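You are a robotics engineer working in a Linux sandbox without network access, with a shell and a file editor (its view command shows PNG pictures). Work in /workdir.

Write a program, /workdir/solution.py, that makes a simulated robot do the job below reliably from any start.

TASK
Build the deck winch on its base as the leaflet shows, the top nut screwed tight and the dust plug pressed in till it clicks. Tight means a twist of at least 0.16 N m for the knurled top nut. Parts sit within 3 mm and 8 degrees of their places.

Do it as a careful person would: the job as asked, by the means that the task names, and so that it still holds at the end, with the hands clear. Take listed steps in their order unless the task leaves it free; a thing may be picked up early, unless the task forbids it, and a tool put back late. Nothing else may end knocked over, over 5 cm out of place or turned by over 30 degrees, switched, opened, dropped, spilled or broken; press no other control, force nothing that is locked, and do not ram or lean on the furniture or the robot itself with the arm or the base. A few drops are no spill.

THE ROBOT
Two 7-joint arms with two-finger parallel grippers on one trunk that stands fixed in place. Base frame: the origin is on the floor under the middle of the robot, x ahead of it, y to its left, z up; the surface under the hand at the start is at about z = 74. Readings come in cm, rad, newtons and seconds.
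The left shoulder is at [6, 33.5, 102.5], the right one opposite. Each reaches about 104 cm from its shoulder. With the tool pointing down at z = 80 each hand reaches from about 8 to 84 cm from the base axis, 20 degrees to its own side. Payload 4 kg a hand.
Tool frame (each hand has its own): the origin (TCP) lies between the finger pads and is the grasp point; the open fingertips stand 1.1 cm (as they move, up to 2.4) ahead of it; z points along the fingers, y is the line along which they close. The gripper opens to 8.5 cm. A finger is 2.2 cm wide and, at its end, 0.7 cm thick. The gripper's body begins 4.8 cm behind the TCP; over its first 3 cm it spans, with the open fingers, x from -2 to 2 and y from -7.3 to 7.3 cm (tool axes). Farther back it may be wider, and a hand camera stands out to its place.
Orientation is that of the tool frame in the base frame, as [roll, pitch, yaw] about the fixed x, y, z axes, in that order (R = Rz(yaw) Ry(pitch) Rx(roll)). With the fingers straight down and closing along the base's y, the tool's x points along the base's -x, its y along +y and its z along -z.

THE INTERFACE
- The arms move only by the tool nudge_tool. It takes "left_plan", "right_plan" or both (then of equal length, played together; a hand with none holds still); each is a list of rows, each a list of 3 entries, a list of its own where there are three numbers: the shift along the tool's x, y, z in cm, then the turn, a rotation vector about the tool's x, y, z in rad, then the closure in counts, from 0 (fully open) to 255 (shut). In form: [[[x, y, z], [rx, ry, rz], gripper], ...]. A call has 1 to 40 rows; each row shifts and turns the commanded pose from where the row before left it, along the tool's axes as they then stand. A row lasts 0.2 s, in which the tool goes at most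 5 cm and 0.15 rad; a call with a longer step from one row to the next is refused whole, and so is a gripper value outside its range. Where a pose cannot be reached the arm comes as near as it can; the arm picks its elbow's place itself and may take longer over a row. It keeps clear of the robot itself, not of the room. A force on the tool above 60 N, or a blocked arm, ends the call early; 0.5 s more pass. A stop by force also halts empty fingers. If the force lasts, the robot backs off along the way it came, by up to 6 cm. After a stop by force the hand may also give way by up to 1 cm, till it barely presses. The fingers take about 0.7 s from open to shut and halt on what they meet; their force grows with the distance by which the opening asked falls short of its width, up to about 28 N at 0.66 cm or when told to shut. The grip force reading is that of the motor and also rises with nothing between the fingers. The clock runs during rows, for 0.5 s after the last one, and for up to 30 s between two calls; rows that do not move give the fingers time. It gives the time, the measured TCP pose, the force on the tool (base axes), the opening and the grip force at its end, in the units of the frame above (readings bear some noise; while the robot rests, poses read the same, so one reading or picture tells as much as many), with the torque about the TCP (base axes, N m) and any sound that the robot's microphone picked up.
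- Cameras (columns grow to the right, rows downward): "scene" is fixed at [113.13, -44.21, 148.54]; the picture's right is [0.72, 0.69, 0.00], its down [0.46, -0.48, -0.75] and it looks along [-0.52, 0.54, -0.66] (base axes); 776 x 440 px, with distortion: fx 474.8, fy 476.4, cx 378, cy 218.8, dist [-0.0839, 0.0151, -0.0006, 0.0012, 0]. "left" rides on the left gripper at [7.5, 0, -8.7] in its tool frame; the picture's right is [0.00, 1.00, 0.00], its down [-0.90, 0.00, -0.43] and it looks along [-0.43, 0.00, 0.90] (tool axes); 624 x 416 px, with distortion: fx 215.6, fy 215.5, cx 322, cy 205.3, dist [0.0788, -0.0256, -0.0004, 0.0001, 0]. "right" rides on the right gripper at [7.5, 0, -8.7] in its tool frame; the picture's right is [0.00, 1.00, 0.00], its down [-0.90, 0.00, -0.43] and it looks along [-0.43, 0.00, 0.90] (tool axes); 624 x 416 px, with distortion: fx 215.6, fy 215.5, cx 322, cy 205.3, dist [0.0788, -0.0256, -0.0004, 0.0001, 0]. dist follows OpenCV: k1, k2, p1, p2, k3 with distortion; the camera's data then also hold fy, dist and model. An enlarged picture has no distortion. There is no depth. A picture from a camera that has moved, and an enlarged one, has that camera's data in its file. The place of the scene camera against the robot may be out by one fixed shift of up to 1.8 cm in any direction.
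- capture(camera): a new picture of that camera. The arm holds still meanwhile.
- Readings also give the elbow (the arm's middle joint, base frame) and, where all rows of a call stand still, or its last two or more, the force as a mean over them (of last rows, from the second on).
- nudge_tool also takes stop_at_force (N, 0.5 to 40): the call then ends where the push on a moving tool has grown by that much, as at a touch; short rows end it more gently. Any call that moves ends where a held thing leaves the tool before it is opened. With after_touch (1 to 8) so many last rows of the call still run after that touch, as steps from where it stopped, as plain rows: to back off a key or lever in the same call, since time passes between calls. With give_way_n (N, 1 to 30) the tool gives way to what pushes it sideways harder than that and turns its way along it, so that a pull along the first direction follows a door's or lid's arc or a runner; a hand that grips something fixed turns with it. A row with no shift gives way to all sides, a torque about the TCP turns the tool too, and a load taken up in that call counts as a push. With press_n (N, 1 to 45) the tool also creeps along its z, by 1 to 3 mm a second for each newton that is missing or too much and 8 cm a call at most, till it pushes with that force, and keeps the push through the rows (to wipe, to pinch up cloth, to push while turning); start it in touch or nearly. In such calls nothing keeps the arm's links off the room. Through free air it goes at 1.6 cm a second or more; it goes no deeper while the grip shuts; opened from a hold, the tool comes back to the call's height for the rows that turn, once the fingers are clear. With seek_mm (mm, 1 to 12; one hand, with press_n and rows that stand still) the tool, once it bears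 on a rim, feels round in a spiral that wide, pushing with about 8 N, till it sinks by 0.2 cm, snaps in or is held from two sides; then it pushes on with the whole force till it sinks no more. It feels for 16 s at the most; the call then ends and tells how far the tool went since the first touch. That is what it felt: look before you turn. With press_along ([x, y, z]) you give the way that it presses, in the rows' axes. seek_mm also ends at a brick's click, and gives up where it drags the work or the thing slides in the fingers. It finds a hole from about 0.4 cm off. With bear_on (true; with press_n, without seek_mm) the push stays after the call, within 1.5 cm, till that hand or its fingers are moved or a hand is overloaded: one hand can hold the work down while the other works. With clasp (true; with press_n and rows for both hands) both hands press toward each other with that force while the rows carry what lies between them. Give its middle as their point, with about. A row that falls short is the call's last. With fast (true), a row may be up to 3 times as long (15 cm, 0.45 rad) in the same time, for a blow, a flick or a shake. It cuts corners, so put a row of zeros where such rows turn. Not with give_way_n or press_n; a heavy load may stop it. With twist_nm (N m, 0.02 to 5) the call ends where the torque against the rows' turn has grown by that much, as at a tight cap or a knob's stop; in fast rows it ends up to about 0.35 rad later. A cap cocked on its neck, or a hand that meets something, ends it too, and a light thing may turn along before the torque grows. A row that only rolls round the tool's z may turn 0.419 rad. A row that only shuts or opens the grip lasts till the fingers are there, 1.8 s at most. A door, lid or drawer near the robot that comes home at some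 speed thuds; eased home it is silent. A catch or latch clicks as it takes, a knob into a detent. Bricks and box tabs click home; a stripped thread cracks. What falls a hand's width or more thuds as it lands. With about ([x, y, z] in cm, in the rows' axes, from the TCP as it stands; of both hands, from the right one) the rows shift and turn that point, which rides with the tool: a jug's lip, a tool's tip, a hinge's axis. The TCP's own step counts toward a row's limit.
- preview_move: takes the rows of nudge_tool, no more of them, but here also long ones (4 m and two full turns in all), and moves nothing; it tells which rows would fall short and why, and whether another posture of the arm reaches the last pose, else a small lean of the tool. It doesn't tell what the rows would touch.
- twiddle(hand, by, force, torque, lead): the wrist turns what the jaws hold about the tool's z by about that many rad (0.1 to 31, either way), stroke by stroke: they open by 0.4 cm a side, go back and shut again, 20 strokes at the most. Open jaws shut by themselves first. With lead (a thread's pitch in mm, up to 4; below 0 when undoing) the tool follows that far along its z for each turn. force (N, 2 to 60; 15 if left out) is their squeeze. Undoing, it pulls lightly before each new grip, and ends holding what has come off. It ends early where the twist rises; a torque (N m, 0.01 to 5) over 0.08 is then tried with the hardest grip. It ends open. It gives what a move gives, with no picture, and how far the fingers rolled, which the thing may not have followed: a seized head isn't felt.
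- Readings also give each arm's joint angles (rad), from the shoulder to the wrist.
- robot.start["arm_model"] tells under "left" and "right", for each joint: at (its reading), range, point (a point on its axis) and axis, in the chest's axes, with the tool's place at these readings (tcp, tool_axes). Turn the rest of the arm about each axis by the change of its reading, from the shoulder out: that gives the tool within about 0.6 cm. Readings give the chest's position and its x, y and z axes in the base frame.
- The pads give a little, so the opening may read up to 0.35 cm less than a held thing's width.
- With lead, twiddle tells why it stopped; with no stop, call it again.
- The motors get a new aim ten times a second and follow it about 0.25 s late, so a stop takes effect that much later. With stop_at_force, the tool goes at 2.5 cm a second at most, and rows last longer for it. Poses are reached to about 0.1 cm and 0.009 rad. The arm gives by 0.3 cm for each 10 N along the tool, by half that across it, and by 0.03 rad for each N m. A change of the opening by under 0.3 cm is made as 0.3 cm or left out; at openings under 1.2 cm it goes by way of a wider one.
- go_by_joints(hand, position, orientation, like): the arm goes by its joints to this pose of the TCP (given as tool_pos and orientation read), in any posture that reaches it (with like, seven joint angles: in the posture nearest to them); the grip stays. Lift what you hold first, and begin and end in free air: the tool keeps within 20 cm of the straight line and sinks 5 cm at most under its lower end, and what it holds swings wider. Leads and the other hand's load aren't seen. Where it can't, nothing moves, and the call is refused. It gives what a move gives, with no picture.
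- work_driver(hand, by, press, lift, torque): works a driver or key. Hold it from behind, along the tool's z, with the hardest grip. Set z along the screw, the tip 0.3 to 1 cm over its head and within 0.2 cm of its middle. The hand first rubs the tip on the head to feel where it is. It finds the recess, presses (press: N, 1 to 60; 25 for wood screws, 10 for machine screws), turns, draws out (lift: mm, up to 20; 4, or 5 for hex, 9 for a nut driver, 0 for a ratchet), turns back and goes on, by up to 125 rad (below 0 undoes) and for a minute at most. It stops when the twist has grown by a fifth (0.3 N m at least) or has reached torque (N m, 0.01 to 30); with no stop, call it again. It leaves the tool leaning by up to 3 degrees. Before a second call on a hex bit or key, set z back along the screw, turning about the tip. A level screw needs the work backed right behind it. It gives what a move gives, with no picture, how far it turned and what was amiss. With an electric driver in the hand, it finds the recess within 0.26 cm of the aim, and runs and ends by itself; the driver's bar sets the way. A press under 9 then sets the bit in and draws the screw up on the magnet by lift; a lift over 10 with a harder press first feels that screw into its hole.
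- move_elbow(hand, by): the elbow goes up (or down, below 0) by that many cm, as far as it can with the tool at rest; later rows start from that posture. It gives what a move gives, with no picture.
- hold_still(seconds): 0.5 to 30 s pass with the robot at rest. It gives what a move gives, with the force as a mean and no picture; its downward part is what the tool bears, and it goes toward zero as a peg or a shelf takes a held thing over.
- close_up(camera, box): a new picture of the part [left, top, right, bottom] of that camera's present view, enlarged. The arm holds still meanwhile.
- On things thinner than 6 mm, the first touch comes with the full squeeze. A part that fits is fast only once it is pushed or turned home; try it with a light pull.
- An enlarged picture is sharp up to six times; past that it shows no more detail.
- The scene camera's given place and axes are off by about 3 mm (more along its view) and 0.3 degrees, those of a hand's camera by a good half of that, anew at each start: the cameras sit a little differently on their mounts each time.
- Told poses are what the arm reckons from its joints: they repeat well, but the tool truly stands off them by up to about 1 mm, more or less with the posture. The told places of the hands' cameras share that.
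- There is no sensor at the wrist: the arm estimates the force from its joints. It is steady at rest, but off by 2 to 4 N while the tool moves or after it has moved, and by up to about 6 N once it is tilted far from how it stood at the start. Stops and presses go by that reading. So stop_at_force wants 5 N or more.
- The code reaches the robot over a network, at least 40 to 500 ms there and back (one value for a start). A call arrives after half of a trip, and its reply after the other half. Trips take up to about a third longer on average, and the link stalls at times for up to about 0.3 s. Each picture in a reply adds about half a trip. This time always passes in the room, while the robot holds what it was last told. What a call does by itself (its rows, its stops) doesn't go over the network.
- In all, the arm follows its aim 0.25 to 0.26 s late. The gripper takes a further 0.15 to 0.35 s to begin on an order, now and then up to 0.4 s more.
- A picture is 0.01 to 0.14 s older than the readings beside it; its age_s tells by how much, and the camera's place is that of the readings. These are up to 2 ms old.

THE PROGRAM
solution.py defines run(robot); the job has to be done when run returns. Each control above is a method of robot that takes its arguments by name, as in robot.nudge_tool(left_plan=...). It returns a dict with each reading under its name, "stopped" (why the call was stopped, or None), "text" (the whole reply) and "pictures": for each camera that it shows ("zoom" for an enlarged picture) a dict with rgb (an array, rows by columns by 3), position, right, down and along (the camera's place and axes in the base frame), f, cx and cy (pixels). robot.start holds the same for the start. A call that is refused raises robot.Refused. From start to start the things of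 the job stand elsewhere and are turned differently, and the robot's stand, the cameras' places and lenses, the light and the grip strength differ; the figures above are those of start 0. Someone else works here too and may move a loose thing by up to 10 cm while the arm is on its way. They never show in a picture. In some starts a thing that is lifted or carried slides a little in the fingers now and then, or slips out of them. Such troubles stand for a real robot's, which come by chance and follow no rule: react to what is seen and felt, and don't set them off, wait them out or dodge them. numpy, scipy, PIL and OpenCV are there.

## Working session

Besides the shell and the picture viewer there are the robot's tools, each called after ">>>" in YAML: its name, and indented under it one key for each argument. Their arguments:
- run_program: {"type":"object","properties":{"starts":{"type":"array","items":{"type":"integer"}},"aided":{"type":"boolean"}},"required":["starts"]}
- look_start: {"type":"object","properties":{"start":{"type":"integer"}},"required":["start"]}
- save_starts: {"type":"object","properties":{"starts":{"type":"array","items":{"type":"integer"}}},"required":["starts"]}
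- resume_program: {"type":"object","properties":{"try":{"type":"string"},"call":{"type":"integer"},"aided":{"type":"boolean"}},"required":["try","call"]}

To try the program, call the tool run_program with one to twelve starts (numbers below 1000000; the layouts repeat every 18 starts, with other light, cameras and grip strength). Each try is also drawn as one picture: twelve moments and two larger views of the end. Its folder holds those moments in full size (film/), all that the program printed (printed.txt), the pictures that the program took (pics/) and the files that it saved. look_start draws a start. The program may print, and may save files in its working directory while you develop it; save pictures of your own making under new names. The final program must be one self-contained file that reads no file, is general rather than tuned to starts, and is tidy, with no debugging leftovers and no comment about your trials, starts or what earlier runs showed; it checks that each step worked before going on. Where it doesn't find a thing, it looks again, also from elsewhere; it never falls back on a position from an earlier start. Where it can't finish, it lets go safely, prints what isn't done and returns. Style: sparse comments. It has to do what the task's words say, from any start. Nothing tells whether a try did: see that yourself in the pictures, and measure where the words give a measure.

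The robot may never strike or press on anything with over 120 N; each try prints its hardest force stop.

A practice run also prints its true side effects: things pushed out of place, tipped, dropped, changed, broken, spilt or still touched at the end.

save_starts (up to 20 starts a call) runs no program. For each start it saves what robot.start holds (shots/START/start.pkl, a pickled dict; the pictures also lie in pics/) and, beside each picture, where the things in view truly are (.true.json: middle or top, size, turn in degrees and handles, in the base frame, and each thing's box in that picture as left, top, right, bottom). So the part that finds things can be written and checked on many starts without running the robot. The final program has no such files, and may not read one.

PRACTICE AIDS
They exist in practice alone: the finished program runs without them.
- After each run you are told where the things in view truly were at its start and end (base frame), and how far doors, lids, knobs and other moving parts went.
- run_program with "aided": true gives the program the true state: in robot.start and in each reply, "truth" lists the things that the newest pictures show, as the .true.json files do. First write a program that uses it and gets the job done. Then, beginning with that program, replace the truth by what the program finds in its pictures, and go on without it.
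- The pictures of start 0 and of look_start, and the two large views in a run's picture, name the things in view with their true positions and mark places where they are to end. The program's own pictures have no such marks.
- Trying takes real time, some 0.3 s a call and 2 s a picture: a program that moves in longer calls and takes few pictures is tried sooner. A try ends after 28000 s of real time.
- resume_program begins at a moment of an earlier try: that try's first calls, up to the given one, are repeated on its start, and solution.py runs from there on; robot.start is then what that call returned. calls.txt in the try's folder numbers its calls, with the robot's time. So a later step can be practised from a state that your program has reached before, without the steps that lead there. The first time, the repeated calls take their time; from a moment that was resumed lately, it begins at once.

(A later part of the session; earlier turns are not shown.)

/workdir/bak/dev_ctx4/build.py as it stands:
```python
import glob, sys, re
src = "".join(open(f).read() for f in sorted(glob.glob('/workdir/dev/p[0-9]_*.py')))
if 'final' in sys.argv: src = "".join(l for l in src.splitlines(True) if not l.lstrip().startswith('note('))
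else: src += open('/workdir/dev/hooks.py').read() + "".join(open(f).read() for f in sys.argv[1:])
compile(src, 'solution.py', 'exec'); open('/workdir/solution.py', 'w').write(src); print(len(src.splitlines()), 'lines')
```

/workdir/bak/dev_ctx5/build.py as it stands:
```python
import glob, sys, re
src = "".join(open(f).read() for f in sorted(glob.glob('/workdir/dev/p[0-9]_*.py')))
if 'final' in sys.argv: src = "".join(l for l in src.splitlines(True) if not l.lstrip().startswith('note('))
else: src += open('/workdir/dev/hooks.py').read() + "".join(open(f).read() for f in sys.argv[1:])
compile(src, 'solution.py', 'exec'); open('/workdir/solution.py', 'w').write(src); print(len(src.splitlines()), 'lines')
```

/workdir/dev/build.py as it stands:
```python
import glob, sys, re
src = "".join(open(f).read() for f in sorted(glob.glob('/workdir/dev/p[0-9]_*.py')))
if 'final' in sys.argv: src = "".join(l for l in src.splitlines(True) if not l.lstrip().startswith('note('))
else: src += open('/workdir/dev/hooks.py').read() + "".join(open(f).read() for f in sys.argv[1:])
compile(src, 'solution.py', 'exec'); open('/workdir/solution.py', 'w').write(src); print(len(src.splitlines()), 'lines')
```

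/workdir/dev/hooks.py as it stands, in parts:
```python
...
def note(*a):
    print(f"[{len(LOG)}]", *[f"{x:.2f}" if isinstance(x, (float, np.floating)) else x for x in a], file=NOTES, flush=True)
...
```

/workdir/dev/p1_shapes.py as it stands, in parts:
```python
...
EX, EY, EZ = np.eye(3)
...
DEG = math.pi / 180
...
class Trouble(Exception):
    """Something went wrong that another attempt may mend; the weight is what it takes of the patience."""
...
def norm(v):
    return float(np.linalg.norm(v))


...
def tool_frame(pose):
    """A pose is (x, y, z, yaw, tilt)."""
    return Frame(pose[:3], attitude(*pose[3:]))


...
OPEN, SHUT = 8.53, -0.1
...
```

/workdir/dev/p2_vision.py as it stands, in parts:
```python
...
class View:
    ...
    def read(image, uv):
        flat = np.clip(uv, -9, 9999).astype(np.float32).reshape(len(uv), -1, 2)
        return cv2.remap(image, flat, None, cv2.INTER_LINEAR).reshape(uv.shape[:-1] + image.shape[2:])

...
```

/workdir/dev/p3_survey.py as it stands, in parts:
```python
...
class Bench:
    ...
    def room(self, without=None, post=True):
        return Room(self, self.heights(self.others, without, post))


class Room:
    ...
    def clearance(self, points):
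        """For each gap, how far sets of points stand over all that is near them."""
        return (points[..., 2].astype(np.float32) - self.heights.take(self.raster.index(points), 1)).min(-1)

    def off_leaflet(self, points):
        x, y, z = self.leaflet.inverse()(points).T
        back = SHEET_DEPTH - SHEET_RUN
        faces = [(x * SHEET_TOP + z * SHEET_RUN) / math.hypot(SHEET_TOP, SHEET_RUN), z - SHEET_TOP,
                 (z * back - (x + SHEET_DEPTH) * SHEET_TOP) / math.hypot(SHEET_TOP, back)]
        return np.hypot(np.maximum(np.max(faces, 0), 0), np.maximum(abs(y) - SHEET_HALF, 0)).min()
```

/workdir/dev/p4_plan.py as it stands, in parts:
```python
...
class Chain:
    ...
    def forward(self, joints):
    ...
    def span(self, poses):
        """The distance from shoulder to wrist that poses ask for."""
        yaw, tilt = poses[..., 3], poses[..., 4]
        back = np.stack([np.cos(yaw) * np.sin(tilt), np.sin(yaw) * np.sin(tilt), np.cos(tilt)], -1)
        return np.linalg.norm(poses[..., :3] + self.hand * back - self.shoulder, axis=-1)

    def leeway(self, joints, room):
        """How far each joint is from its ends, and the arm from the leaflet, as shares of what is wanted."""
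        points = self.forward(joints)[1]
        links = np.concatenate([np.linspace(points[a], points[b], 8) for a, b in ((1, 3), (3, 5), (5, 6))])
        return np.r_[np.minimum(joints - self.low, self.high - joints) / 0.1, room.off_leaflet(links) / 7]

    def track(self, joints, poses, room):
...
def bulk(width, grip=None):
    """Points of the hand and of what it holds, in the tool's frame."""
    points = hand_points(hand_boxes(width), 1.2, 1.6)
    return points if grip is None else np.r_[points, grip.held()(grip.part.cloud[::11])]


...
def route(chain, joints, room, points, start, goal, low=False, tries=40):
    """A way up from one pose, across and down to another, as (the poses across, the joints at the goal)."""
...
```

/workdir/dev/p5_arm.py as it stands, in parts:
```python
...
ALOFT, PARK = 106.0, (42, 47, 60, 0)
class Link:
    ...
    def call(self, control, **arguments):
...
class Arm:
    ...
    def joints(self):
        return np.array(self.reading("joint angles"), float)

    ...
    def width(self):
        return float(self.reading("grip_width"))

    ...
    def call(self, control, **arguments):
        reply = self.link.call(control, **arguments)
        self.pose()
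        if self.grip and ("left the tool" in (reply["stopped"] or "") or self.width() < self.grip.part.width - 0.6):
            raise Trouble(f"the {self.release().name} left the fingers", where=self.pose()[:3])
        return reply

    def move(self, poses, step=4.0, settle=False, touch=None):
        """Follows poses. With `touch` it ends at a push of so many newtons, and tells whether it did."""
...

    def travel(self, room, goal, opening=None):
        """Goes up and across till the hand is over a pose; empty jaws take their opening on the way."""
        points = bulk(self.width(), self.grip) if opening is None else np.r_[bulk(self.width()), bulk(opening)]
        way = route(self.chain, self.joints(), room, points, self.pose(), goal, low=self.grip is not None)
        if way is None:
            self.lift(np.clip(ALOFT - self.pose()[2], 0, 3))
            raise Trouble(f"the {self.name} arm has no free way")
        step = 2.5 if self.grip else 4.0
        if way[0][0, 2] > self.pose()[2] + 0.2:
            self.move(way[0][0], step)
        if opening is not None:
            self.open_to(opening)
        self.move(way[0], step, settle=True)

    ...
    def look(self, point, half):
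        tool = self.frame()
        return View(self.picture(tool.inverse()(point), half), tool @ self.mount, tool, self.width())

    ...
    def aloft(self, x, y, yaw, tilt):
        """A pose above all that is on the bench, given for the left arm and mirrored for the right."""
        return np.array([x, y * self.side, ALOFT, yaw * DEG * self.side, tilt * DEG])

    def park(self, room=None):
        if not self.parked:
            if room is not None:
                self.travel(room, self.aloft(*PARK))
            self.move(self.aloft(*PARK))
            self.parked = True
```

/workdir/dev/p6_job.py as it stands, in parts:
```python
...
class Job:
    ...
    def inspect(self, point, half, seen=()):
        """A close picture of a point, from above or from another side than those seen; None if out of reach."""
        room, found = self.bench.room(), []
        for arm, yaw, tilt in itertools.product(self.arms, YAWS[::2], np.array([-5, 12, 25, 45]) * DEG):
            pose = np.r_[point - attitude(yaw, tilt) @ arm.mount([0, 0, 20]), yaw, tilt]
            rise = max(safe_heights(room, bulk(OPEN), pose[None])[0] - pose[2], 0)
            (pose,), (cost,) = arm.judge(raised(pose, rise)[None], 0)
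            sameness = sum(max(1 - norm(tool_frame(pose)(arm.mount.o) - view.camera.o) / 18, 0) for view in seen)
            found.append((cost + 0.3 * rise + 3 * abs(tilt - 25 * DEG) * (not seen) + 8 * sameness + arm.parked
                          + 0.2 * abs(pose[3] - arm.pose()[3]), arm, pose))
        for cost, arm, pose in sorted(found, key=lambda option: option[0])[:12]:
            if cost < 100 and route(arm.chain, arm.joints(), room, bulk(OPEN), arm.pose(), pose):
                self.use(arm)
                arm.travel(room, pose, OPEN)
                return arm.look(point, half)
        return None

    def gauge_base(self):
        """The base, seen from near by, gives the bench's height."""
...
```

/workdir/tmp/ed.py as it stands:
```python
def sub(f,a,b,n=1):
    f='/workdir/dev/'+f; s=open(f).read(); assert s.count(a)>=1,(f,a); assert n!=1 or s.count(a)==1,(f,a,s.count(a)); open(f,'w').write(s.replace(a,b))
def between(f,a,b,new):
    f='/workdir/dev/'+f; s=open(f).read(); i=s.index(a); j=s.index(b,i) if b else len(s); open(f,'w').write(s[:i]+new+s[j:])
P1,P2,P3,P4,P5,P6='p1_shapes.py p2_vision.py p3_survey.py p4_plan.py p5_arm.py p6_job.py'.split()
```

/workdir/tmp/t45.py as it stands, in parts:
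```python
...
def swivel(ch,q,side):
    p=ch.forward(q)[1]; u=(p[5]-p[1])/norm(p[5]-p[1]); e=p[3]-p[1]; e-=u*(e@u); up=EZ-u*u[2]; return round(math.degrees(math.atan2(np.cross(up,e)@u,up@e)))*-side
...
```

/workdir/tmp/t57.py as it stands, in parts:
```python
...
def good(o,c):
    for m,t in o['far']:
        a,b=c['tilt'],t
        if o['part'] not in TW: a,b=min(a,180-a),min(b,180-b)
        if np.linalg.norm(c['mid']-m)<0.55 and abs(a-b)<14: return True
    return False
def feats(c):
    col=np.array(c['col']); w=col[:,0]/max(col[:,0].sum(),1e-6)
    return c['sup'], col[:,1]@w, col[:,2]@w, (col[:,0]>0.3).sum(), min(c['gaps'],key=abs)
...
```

```bash
cd /workdir && python3 - <<'E'
exec(open('tmp/ed.py').read())
sub(P4,'''    def leeway(self, joints, room):
        """How far each joint is from its ends, and the arm from the leaflet, as shares of what is wanted."""
        points = self.forward(joints)[1]
        links = np.concatenate([np.linspace(points[a], points[b], 8) for a, b in ((1, 3), (3, 5), (5, 6))])
        return np.r_[np.minimum(joints - self.low, self.high - joints) / 0.1, room.off_leaflet(links) / 7]
''','''    def swivel(self, joints):
        """How far the elbow has swung out of its highest place."""
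        shoulder, elbow, wrist = self.forward(joints)[1][1::2]
        a, b = np.cross(wrist - shoulder, [elbow - shoulder, EZ])
        return math.atan2(norm(np.cross(a, b)), a @ b)

    def leeway(self, joints, room):
        """How far the arm is from its joints' ends, a wry posture and the leaflet, as shares of what is wanted."""
        points = self.forward(joints)[1]
        links = np.concatenate([np.linspace(points[a], points[b], 8) for a, b in ((1, 3), (3, 5), (5, 6))])
        angles = np.r_[np.minimum(joints - self.low, self.high - joints), 1.4 - abs(joints[4]), 1.2 - self.swivel(joints)]
        return np.r_[angles / 0.1, room.off_leaflet(links) / 7]
''')
between(P5,"    def travel(self","        step = 2.5 if self.grip",'''    def raise_elbow(self):
        if self.chain.swivel(self.joints()) > 20 * DEG:
            self.call("move_elbow", hand=self.name, by=30)
            note("elbow", self.name, self.chain.swivel(self.joints()) / DEG, self.joints())

    def back_off(self, room, points):
        """A short step to where the arm has more play: up, with the wrist drawn in."""
        pose = self.pose()
        inward = (self.chain.shoulder - pose[:3]) / norm(self.chain.shoulder - pose[:3])
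        steps = pose + [np.r_[a * inward + b * EZ, 0, c] for a, b, c in itertools.product((0, 1.5), (2, 0), (0, -0.1, 0.1))]
        clear = room.clearance(np.stack([tool_frame(step)(points) for step in steps]))[1]
        self.move(steps[np.argmax(np.minimum(clear, 20) - np.maximum(self.chain.span(steps) - 69, 0))], 1.0, touch=12)
        self.raise_elbow()

    def travel(self, room, goal, opening=None):
        """Goes up and across till the hand is over a pose; empty jaws take their opening on the way."""
        points = bulk(self.width(), self.grip) if opening is None else np.r_[bulk(self.width()), bulk(opening)]
        for _ in range(4):
            way = route(self.chain, self.joints(), room, points, self.pose(), goal, low=self.grip is not None)
            if way:
                break
            note("BACK OFF", self.name, self.pose(), goal)
            self.back_off(room, points)
        else:
            raise Trouble(f"the {self.name} arm has no free way")
''')
sub(P5,'''            self.move(self.aloft(*PARK))
''','''            self.move(self.aloft(*PARK))
            self.raise_elbow()
''')
sub(P6,'''                arm.travel(room, pose, OPEN)
                return arm.look(point, half)
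''','''                arm.travel(room, pose, OPEN)
                view = arm.look(point, half)
                arm.raise_elbow()
                return view
''')
E
cat > dev/h_elbow.py <<'E'
def build(s):
    arm = s.arms[0]
    def show(what, r=None): print(what, arm.pose(), arm.joints(), round(arm.chain.swivel(arm.joints()) / DEG), r and (r["clock"], r["stopped"], [k for k in r if not k.startswith(("left", "right", "chest")) and k not in ("text", "pictures", "truth", "clock", "stopped")]))
    arm.move(arm.aloft(45.5, 37, 25, 0), settle=True); show("start", s.link.readings)
    for by in (-8, 30, -15, 30, 30):
        r = arm.call("move_elbow", hand="left", by=by); show(by, r)
    print(r["text"][:300])
    arm.move(arm.aloft(63, 12, 180, 25), settle=True); show("far")
    for by in (-8, 30):
        r = arm.call("move_elbow", hand="left", by=by); show(by, r)
    arm.move(arm.aloft(45.5, 37, 25, 0), settle=True); show("back")
Job.build = build
Job.withdraw = lambda s: None
E
python3 dev/build.py dev/h_elbow.py
```

```text
1715 lines
```

>>> run_program:
  starts: [1]

```text
start 1: the program ran to its end; ended at 35 s after 10 calls; force stops 0; side effects: none; picture: runs/024_start1/film.png
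truly, at the start (base frame, cm): gear pin middle [67.4, 7.1, 75.2], turned -122.0 degrees; winch gear middle [66.3, -15.3, 74.6], turned -136.0 degrees; roller bearing middle [71.8, 28.9, 74.9], turned -172.0 degrees; gear pin middle [49.4, -5.2, 75.2], turned -32.0 degrees; winch gear middle [72.5, 5.5, 74.6], turned -144.0 degrees; roller bearing middle [68.0, -5.7, 74.9], turned -160.0 degrees; thrust washer middle [59.0, 23.0, 75.0], turned -90.0 degrees; bearing spacer middle [45.4, -15.6, 74.6], turned 53.0 degrees; winch drum middle [57.9, -34.4, 77.5], turned 55.0 degrees; drive shaft middle [57.8, -20.2, 77.2], turned -118.0 degrees; knurled top nut middle [62.5, 10.2, 74.7], turned 99.0 degrees; dust plug middle [44.5, -5.8, 74.9], turned -7.0 degrees; winch leaflet middle [89.8, -19.1, 87.3], turned -84.0 degrees
truly, at the end (base frame, cm): gear pin middle [67.4, 7.1, 75.2], turned -122.0 degrees; winch gear middle [66.3, -15.3, 74.6], turned -136.0 degrees; roller bearing middle [71.8, 28.9, 74.9], turned -172.0 degrees; gear pin middle [49.4, -5.2, 75.2], turned -32.0 degrees; winch gear middle [72.5, 5.5, 74.6], turned -144.0 degrees; roller bearing middle [68.0, -5.7, 74.9], turned -160.0 degrees; thrust washer middle [59.0, 23.0, 75.0], turned -90.0 degrees; bearing spacer middle [45.4, -15.6, 74.6], turned 53.0 degrees; winch drum middle [57.9, -34.4, 77.5], turned 55.0 degrees; drive shaft middle [57.8, -20.2, 77.2], turned -118.0 degrees; knurled top nut middle [62.5, 10.2, 74.7], turned 99.0 degrees; dust plug middle [44.5, -5.8, 74.9], turned -7.0 degrees; winch leaflet middle [89.8, -19.1, 87.3], turned -84.0 degrees
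start [ 45.38  36.98 105.96   0.44   0.  ] [-0.35  0.23 -0.31  1.56  0.07  1.36  2.73] 6 (2.8, None, [])
-8 [ 45.41  36.98 105.96   0.44   0.  ] [-0.97  0.67 -1.57  1.54  0.66  1.59  2.12] 53 (6.1, None, [])
30 [ 45.4   36.98 105.99   0.44   0.  ] [-0.45  0.24 -0.44  1.56  0.1   1.36  2.7 ] 8 (9.1, None, [])
-15 [ 45.41  36.97 105.97   0.44   0.  ] [-0.91  0.9  -1.85  1.54  0.88  1.8   1.89] 76 (12.6, None, [])
30 [ 45.41  36.98 105.98   0.44   0.  ] [-0.38  0.23 -0.34  1.56  0.08  1.36  2.73] 6 (16.3, None, [])
30 [ 45.41  36.98 105.98   0.44   0.  ] [-0.38  0.24 -0.35  1.56  0.08  1.36  2.72] 6 (17.3, None, [])
clock: 17.3
left_tool_pos: [45.41, 36.98, 105.98]
left_orientation: [-3.14, -0.002, -2.702]
left_contact_force: [-0.2, 0.5, 2.9]
left_torque: [0.07, 0.03, -0.08]
left_grip_width: 8.53
left_finger_force: 0.2
left_joint angles: [-0.377, 0.236, -0.346, 1.56, 0.077, 1.361, 2.724]
left_elbow: [14.71, 37.
far [ 62.99  12.04 105.98   3.14   0.43] [ 0.58  0.44  0.23  1.34  0.08  0.96 -0.42] 6 None
-8 [ 62.96  11.96 105.93   3.14   0.44] [ 1.15  0.75  1.43  1.37 -0.82  1.19  0.2 ] 54 (26.5, None, [])
30 [ 62.95  11.98 105.97   3.14   0.44] [ 0.72  0.46  0.45  1.35 -0.05  0.96 -0.33] 13 (29.3, None, [])
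back [ 45.52  37.02 105.94   0.43  -0.01] [-0.21  0.22 -0.14  1.57  0.03  1.35  2.78] 3 None
The winch is built.
```

```bash
cd /workdir; while pgrep -f t53.py >/dev/null; do sleep 10; done; cat > tmp/t58.py <<'E'
exec(open('tmp/t57.py').read().split("if __name__")[0])
D=[o for o in D if o['run']!='023_start12' or o['far']]
print(len(D))
for part in sorted({o['part'] for o in D}):
    print('==',part); P=[];N=[]
    for o in D:
        if o['part']!=part: continue
        g=[c for c in o['cands'] if good(o,c)]
        if g: P.append((o['run'][9:],o['call'],max(g,key=lambda c:c['sup'])))
        elif o['near']: print('  NOT FOUND',o['run'][9:],o['call'],o['near'],o['point'].round())
        n=[c for c in o['cands'] if all(np.linalg.norm(c['mid']-m)>1.5 for m,t in o['far'])]
        sc=lambda c: feats(c)[0]*np.clip(feats(c)[1]-feats(c)[2],0,1)
        if n: N.append((o['run'][9:],o['call'],max(n,key=sc)))
    print('  positives',np.array(sorted(sc(p[2]) for p in P)))
    for r,k,c in sorted(P,key=lambda p:sc(p[2]))[:4]: print('  +',r,k,c['mid'].round(0),c['tilt'],np.array(feats(c)),np.array(c['per']),'rank',c['rank'])
    for r,k,c in sorted(N,key=lambda p:-sc(p[2]))[:6]: print('  -',r,k,c['mid'].round(0),c['tilt'],np.array(feats(c)),np.array(c['per']),round(sc(c),2))
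E
python3 tmp/t58.py
```

```text
188
== bearing spacer
  NOT FOUND 2 1124 [([68.1, 12.0, 80.7], 0)] [68. 12. 77.]
  NOT FOUND 5 319 [([68.0, 17.0, 80.7], 0)] [68. 17. 81.]
  NOT FOUND 2 1088 [([68.1, 12.0, 80.7], 0)] [68. 12. 81.]
  NOT FOUND 5 353 [([68.0, 17.0, 80.7], 0)] [68. 17. 77.]
  positives [0.06 0.07 0.08 0.24 0.26 0.26 0.27]
  + 4 744 [ 62. -12.  81.] 6 [ 0.16  0.48  0.11  3.   -4.5 ] [0.11 0.09 0.26] rank 20
  + 2 1233 [68. 12. 81.] 4 [ 0.15  0.52  0.03  3.   -4.33] [0.03 0.21 0.2 ] rank 20
  + 4 778 [ 62. -12.  81.] 1 [ 0.2   0.44  0.07  3.   -4.48] [0.07 0.12 0.34] rank 20
  + 3 840 [64. -9. 78.] 27 [ 0.44  0.56  0.01  2.   -0.15] [0.53 0.47 0.35] rank 8
  - 2 1233 [61.  9. 76.] 70 [ 0.38  0.17  0.    3.   -0.43] [0.33 0.38 0.4 ] 0.06
  - 2 1124 [61.  9. 76.] 70 [ 0.36  0.14  0.01  3.   -0.58] [0.36 0.35 0.48] 0.05
  - 2 1088 [60.  9. 75.] 78 [ 0.33  0.16  0.03  3.   -0.75] [0.33 0.37 0.32] 0.04
  - 3 750 [64. -8. 80.] 61 [ 0.11  0.36  0.09  3.   -0.08] [0.09 0.17 0.05] 0.03
  - 3 806 [64. -8. 80.] 63 [ 0.1   0.37  0.1   3.   -0.13] [0.09 0.16 0.04] 0.03
  - 3 840 [63. -8. 80.] 58 [0.08 0.32 0.05 3.   0.35] [0.07 0.1  0.06] 0.02
== drive shaft
  NOT FOUND 1 788 [([56.0, -28.1, 75.0], 85)] [ 62. -24.  75.]
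  positives [0.12 0.25 0.27 0.28 0.28 0.29 0.3  0.32 0.33 0.35 0.36 0.4  0.4  0.45]
  + 1 688 [ 56. -28.  75.] 96 [ 0.25  0.72  0.24  3.   -0.53] [0.28 0.18 0.29] rank 0
  + 8 959 [ 65. -25.  75.] 86 [ 0.36  0.73  0.04  3.   -1.72] [0.39 0.4  0.39] rank 0
  + 4 1019 [ 60. -25.  75.] 81 [ 0.38  0.71  0.01  3.   -0.27] [0.48 0.46 0.28] rank 9
  + 1 782 [ 56. -28.  75.] 85 [ 0.51  0.77  0.23  3.   -1.57] [0.59 0.53 0.42] rank 0
  - 5 710 [73. -0. 75.] 97 [ 0.25  0.85  0.37  3.   -0.47] [0.46 0.16 0.14] 0.12
  - 4 1019 [ 60. -24.  77.] 118 [ 0.23  0.57  0.12  3.   -0.  ] [0.25 0.25 0.18] 0.1
  - 5 736 [80.  6. 76.] 102 [ 0.36  0.4   0.14  3.   -0.53] [0.37 0.29 0.45] 0.09
  - 5 770 [ 66. -14.  75.] 83 [ 0.23  0.84  0.46  3.   -0.12] [0.29 0.18 0.21] 0.09
  - 5 853 [80.  6. 75.] 99 [ 0.35  0.4   0.15  3.   -0.77] [0.36 0.29 0.43] 0.09
  - 4 991 [ 59. -25.  77.] 116 [0.19 0.56 0.1  3.   0.08] [0.18 0.19 0.2 ] 0.09
== drum
  positives [0.4]
  + 8 1081 [ 62. -12.  80.] 0 [ 0.48  0.9   0.06  3.   -4.73] [0.57 0.45 0.45] rank 20
  - 8 1081 [ 62. -12.  87.] 179 [0.4  0.67 0.32 2.   0.17] [0.76 0.23 0.25] 0.14
== dust plug
  NOT FOUND 8 1303 [([62.0, -12.1, 86.3], 0)] [ 62. -12.  77.]
  NOT FOUND 8 1397 [([62.0, -12.1, 86.3], 0)] [ 68. -10.  75.]
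  positives [0.27 0.29 0.53 0.53 0.61]
  + 8 1319 [ 62. -12.  86.] 2 [ 0.32  0.86  0.    3.   -0.84] [0.29 0.36 0.31] rank 20
  + 8 1255 [ 62. -12.  86.] 2 [ 0.36  0.82  0.02  3.   -0.81] [0.35 0.34 0.39] rank 20
  + 4 1171 [62. 21. 75.] 50 [ 0.58  0.93  0.01  3.   -0.2 ] [0.64 0.49 0.63] rank 3
  + 4 1207 [62. 21. 75.] 50 [ 0.58  0.93  0.02  3.   -0.21] [0.64 0.59 0.56] rank 6
  - 8 1319 [ 62. -12.  88.] 148 [0.23 0.75 0.08 3.   0.25] [0.4  0.13 0.17] 0.16
  - 8 1255 [ 62. -12.  88.] 144 [0.22 0.77 0.08 3.   0.19] [0.4  0.13 0.15] 0.16
  - 8 1397 [ 66. -14.  81.] 101 [0.13 0.46 0.2  2.   0.09] [0.03 0.13 0.38] 0.03
  - 8 1303 [ 65. -15.  80.] 152 [ 0.09  0.39  0.12  2.   -0.47] [0.06 0.01 0.15] 0.02
== gear
  NOT FOUND 15 448 [([57.0, -19.7, 78.0], 132)] [ 57. -17.  77.]
  NOT FOUND 15 488 [([57.0, -19.7, 78.0], 132)] [ 63. -23.  76.]
  NOT FOUND 15 482 [([57.0, -19.7, 78.0], 132)] [ 51. -23.  76.]
  positives [0.16 0.18 0.18 0.18 0.25 0.25 0.27 0.3  0.31 0.32 0.32 0.33 0.35 0.38 0.4 ]
  + 2 382 [64. 20. 76.] 2 [ 0.24  0.95  0.29  3.   -0.11] [0.26 0.17 0.31] rank 0
  + 2 816 [64. 20. 76.] 3 [ 0.26  0.95  0.26  3.   -0.11] [0.24 0.21 0.33] rank 7
  + 2 691 [64. 20. 76.] 1 [ 0.26  0.95  0.27  3.   -0.07] [0.26 0.23 0.32] rank 0
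  + 2 520 [64. 20. 76.] 2 [ 0.26  0.95  0.26  3.   -0.14] [0.28 0.22 0.32] rank 0
  - 12 168 [54. -3. 77.] 77 [ 0.43  0.81  0.52  3.   -1.34] [0.39 0.55 0.34] 0.13
  - 2 388 [70. 16. 77.] 75 [ 0.33  0.85  0.53  2.   -0.71] [0.51 0.16 0.  ] 0.11
  - 12 301 [55. -3. 78.] 74 [ 0.33  0.84  0.52  3.   -0.32] [0.49 0.16 0.26] 0.11
  - 12 212 [ 57. -12.  78.] 61 [ 0.35  0.71  0.41  3.   -0.07] [0.11 0.84 0.06] 0.11
  - 12 374 [52. -7. 78.] 81 [ 0.42  0.73  0.48  3.   -0.09] [0.67 0.14 0.33] 0.11
  - 2 165 [70. 16. 77.] 75 [ 0.34  0.83  0.52  2.   -0.83] [0.53 0.15 0.  ] 0.1
== gear pin
  NOT FOUND 4 282 [([49.3, -9.4, 76.6], 0)] [56. -6. 76.]
  positives [0.1  0.11 0.15 0.19 0.19 0.19 0.2  0.2  0.2  0.21 0.21 0.21 0.22 0.22 0.22 0.22 0.23 0.23 0.24 0.24 0.24 0.25 0.26 0.26 0.27 0.33]
  + 4 151 [49. -9. 77.] 1 [ 0.25  0.44  0.03  3.   -0.09] [0.25 0.27 0.26] rank 0
  + 4 445 [49. -9. 77.] 1 [ 0.31  0.38  0.04  3.   -0.08] [0.22 0.33 0.3 ] rank 18
  + 8 432 [65. -3. 74.] 90 [0.28 0.61 0.08 3.   0.01] [0.26 0.3  0.29] rank 0
  + 1 100 [ 38. -11.  74.] 88 [ 0.3   0.62  0.    3.   -0.28] [0.16 0.4  0.36] rank 0
  - 13 114 [68.  4. 76.] 48 [ 0.35  0.55  0.01  3.   -0.49] [0.4  0.34 0.33] 0.19
  - 15 264 [51. 12. 75.] 91 [0.27 0.86 0.27 3.   0.34] [0.29 0.27 0.25] 0.16
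  - 8 305 [61. 19. 74.] 84 [ 0.3   0.96  0.43  3.   -1.3 ] [0.28 0.28 0.35] 0.16
  - 1 326 [56. 24. 74.] 85 [ 0.29  0.96  0.43  3.   -1.33] [0.3  0.29 0.3 ] 0.15
  - 1 188 [56. 24. 74.] 86 [ 0.3   0.96  0.44  3.   -1.33] [0.28 0.29 0.32] 0.15
  - 4 445 [55.  2. 75.] 87 [0.31 0.78 0.3  3.   0.51] [0.31 0.33 0.26] 0.15
== roller bearing
  positives [0.16 0.16 0.17 0.18 0.18 0.19 0.19 0.22 0.27 0.27 0.37 0.4 ]
  + 3 601 [ 62. -12.  79.] 4 [ 0.33  0.48  0.    3.   -6.49] [0.45 0.28 0.33] rank 20
  + 3 941 [ 83. -15.  76.] 92 [0.32 0.6  0.09 2.   0.  ] [0.27 0.37 0.29] rank 5
  + 3 487 [ 62. -12.  79.] 4 [ 0.28  0.59  0.    3.   -6.71] [0.47 0.28 0.23] rank 20
  + 3 879 [ 83. -15.  76.] 89 [ 0.41  0.54  0.11  3.   -0.08] [0.51 0.45 0.42] rank 0
  - 2 1369 [60.  5. 77.] 73 [0.18 0.55 0.23 3.   0.14] [0.12 0.13 0.28] 0.06
  - 3 941 [ 82. -14.  76.] 30 [ 0.16  0.27  0.13  3.   -0.06] [0.21 0.2  0.12] 0.02
  - 4 722 [ 64. -13.  81.] 89 [ 0.1   0.14  0.05  3.   -5.74] [0.08 0.16 0.1 ] 0.01
  - 3 487 [ 64. -13.  80.] 90 [ 0.11  0.12  0.05  3.   -0.1 ] [0.16 0.13 0.06] 0.01
  - 3 601 [62. -6. 78.] 85 [ 0.25  0.03  0.    2.   -0.72] [0.08 0.45 0.22] 0.01
  - 3 521 [ 64. -14.  80.] 58 [ 0.08  0.09  0.05  3.   -5.6 ] [0.04 0.03 0.15] 0.0
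== thrust washer
  positives [0.44 0.47 0.48]
  + 8 619 [62. 20. 75.] 10 [0.53 0.82 0.   3.   0.13] [0.56 0.64 0.48] rank 2
  + 8 706 [61. 17. 75.] 14 [ 0.57  0.81  0.    3.   -0.07] [0.53 0.61 0.63] rank 1
  + 8 663 [61. 19. 75.] 14 [ 0.59  0.81  0.    3.   -0.04] [0.57 0.65 0.59] rank 5
  - 8 706 [62. 18. 76.] 66 [ 0.16  0.42  0.13  3.   -0.03] [0.09 0.07 0.29] 0.05
  - 8 619 [63. 19. 76.] 62 [0.21 0.35 0.13 3.   0.14] [0.14 0.28 0.2 ] 0.05
  - 8 663 [63. 17. 76.] 73 [ 0.21  0.22  0.17  3.   -0.11] [0.15 0.24 0.23] 0.01
```

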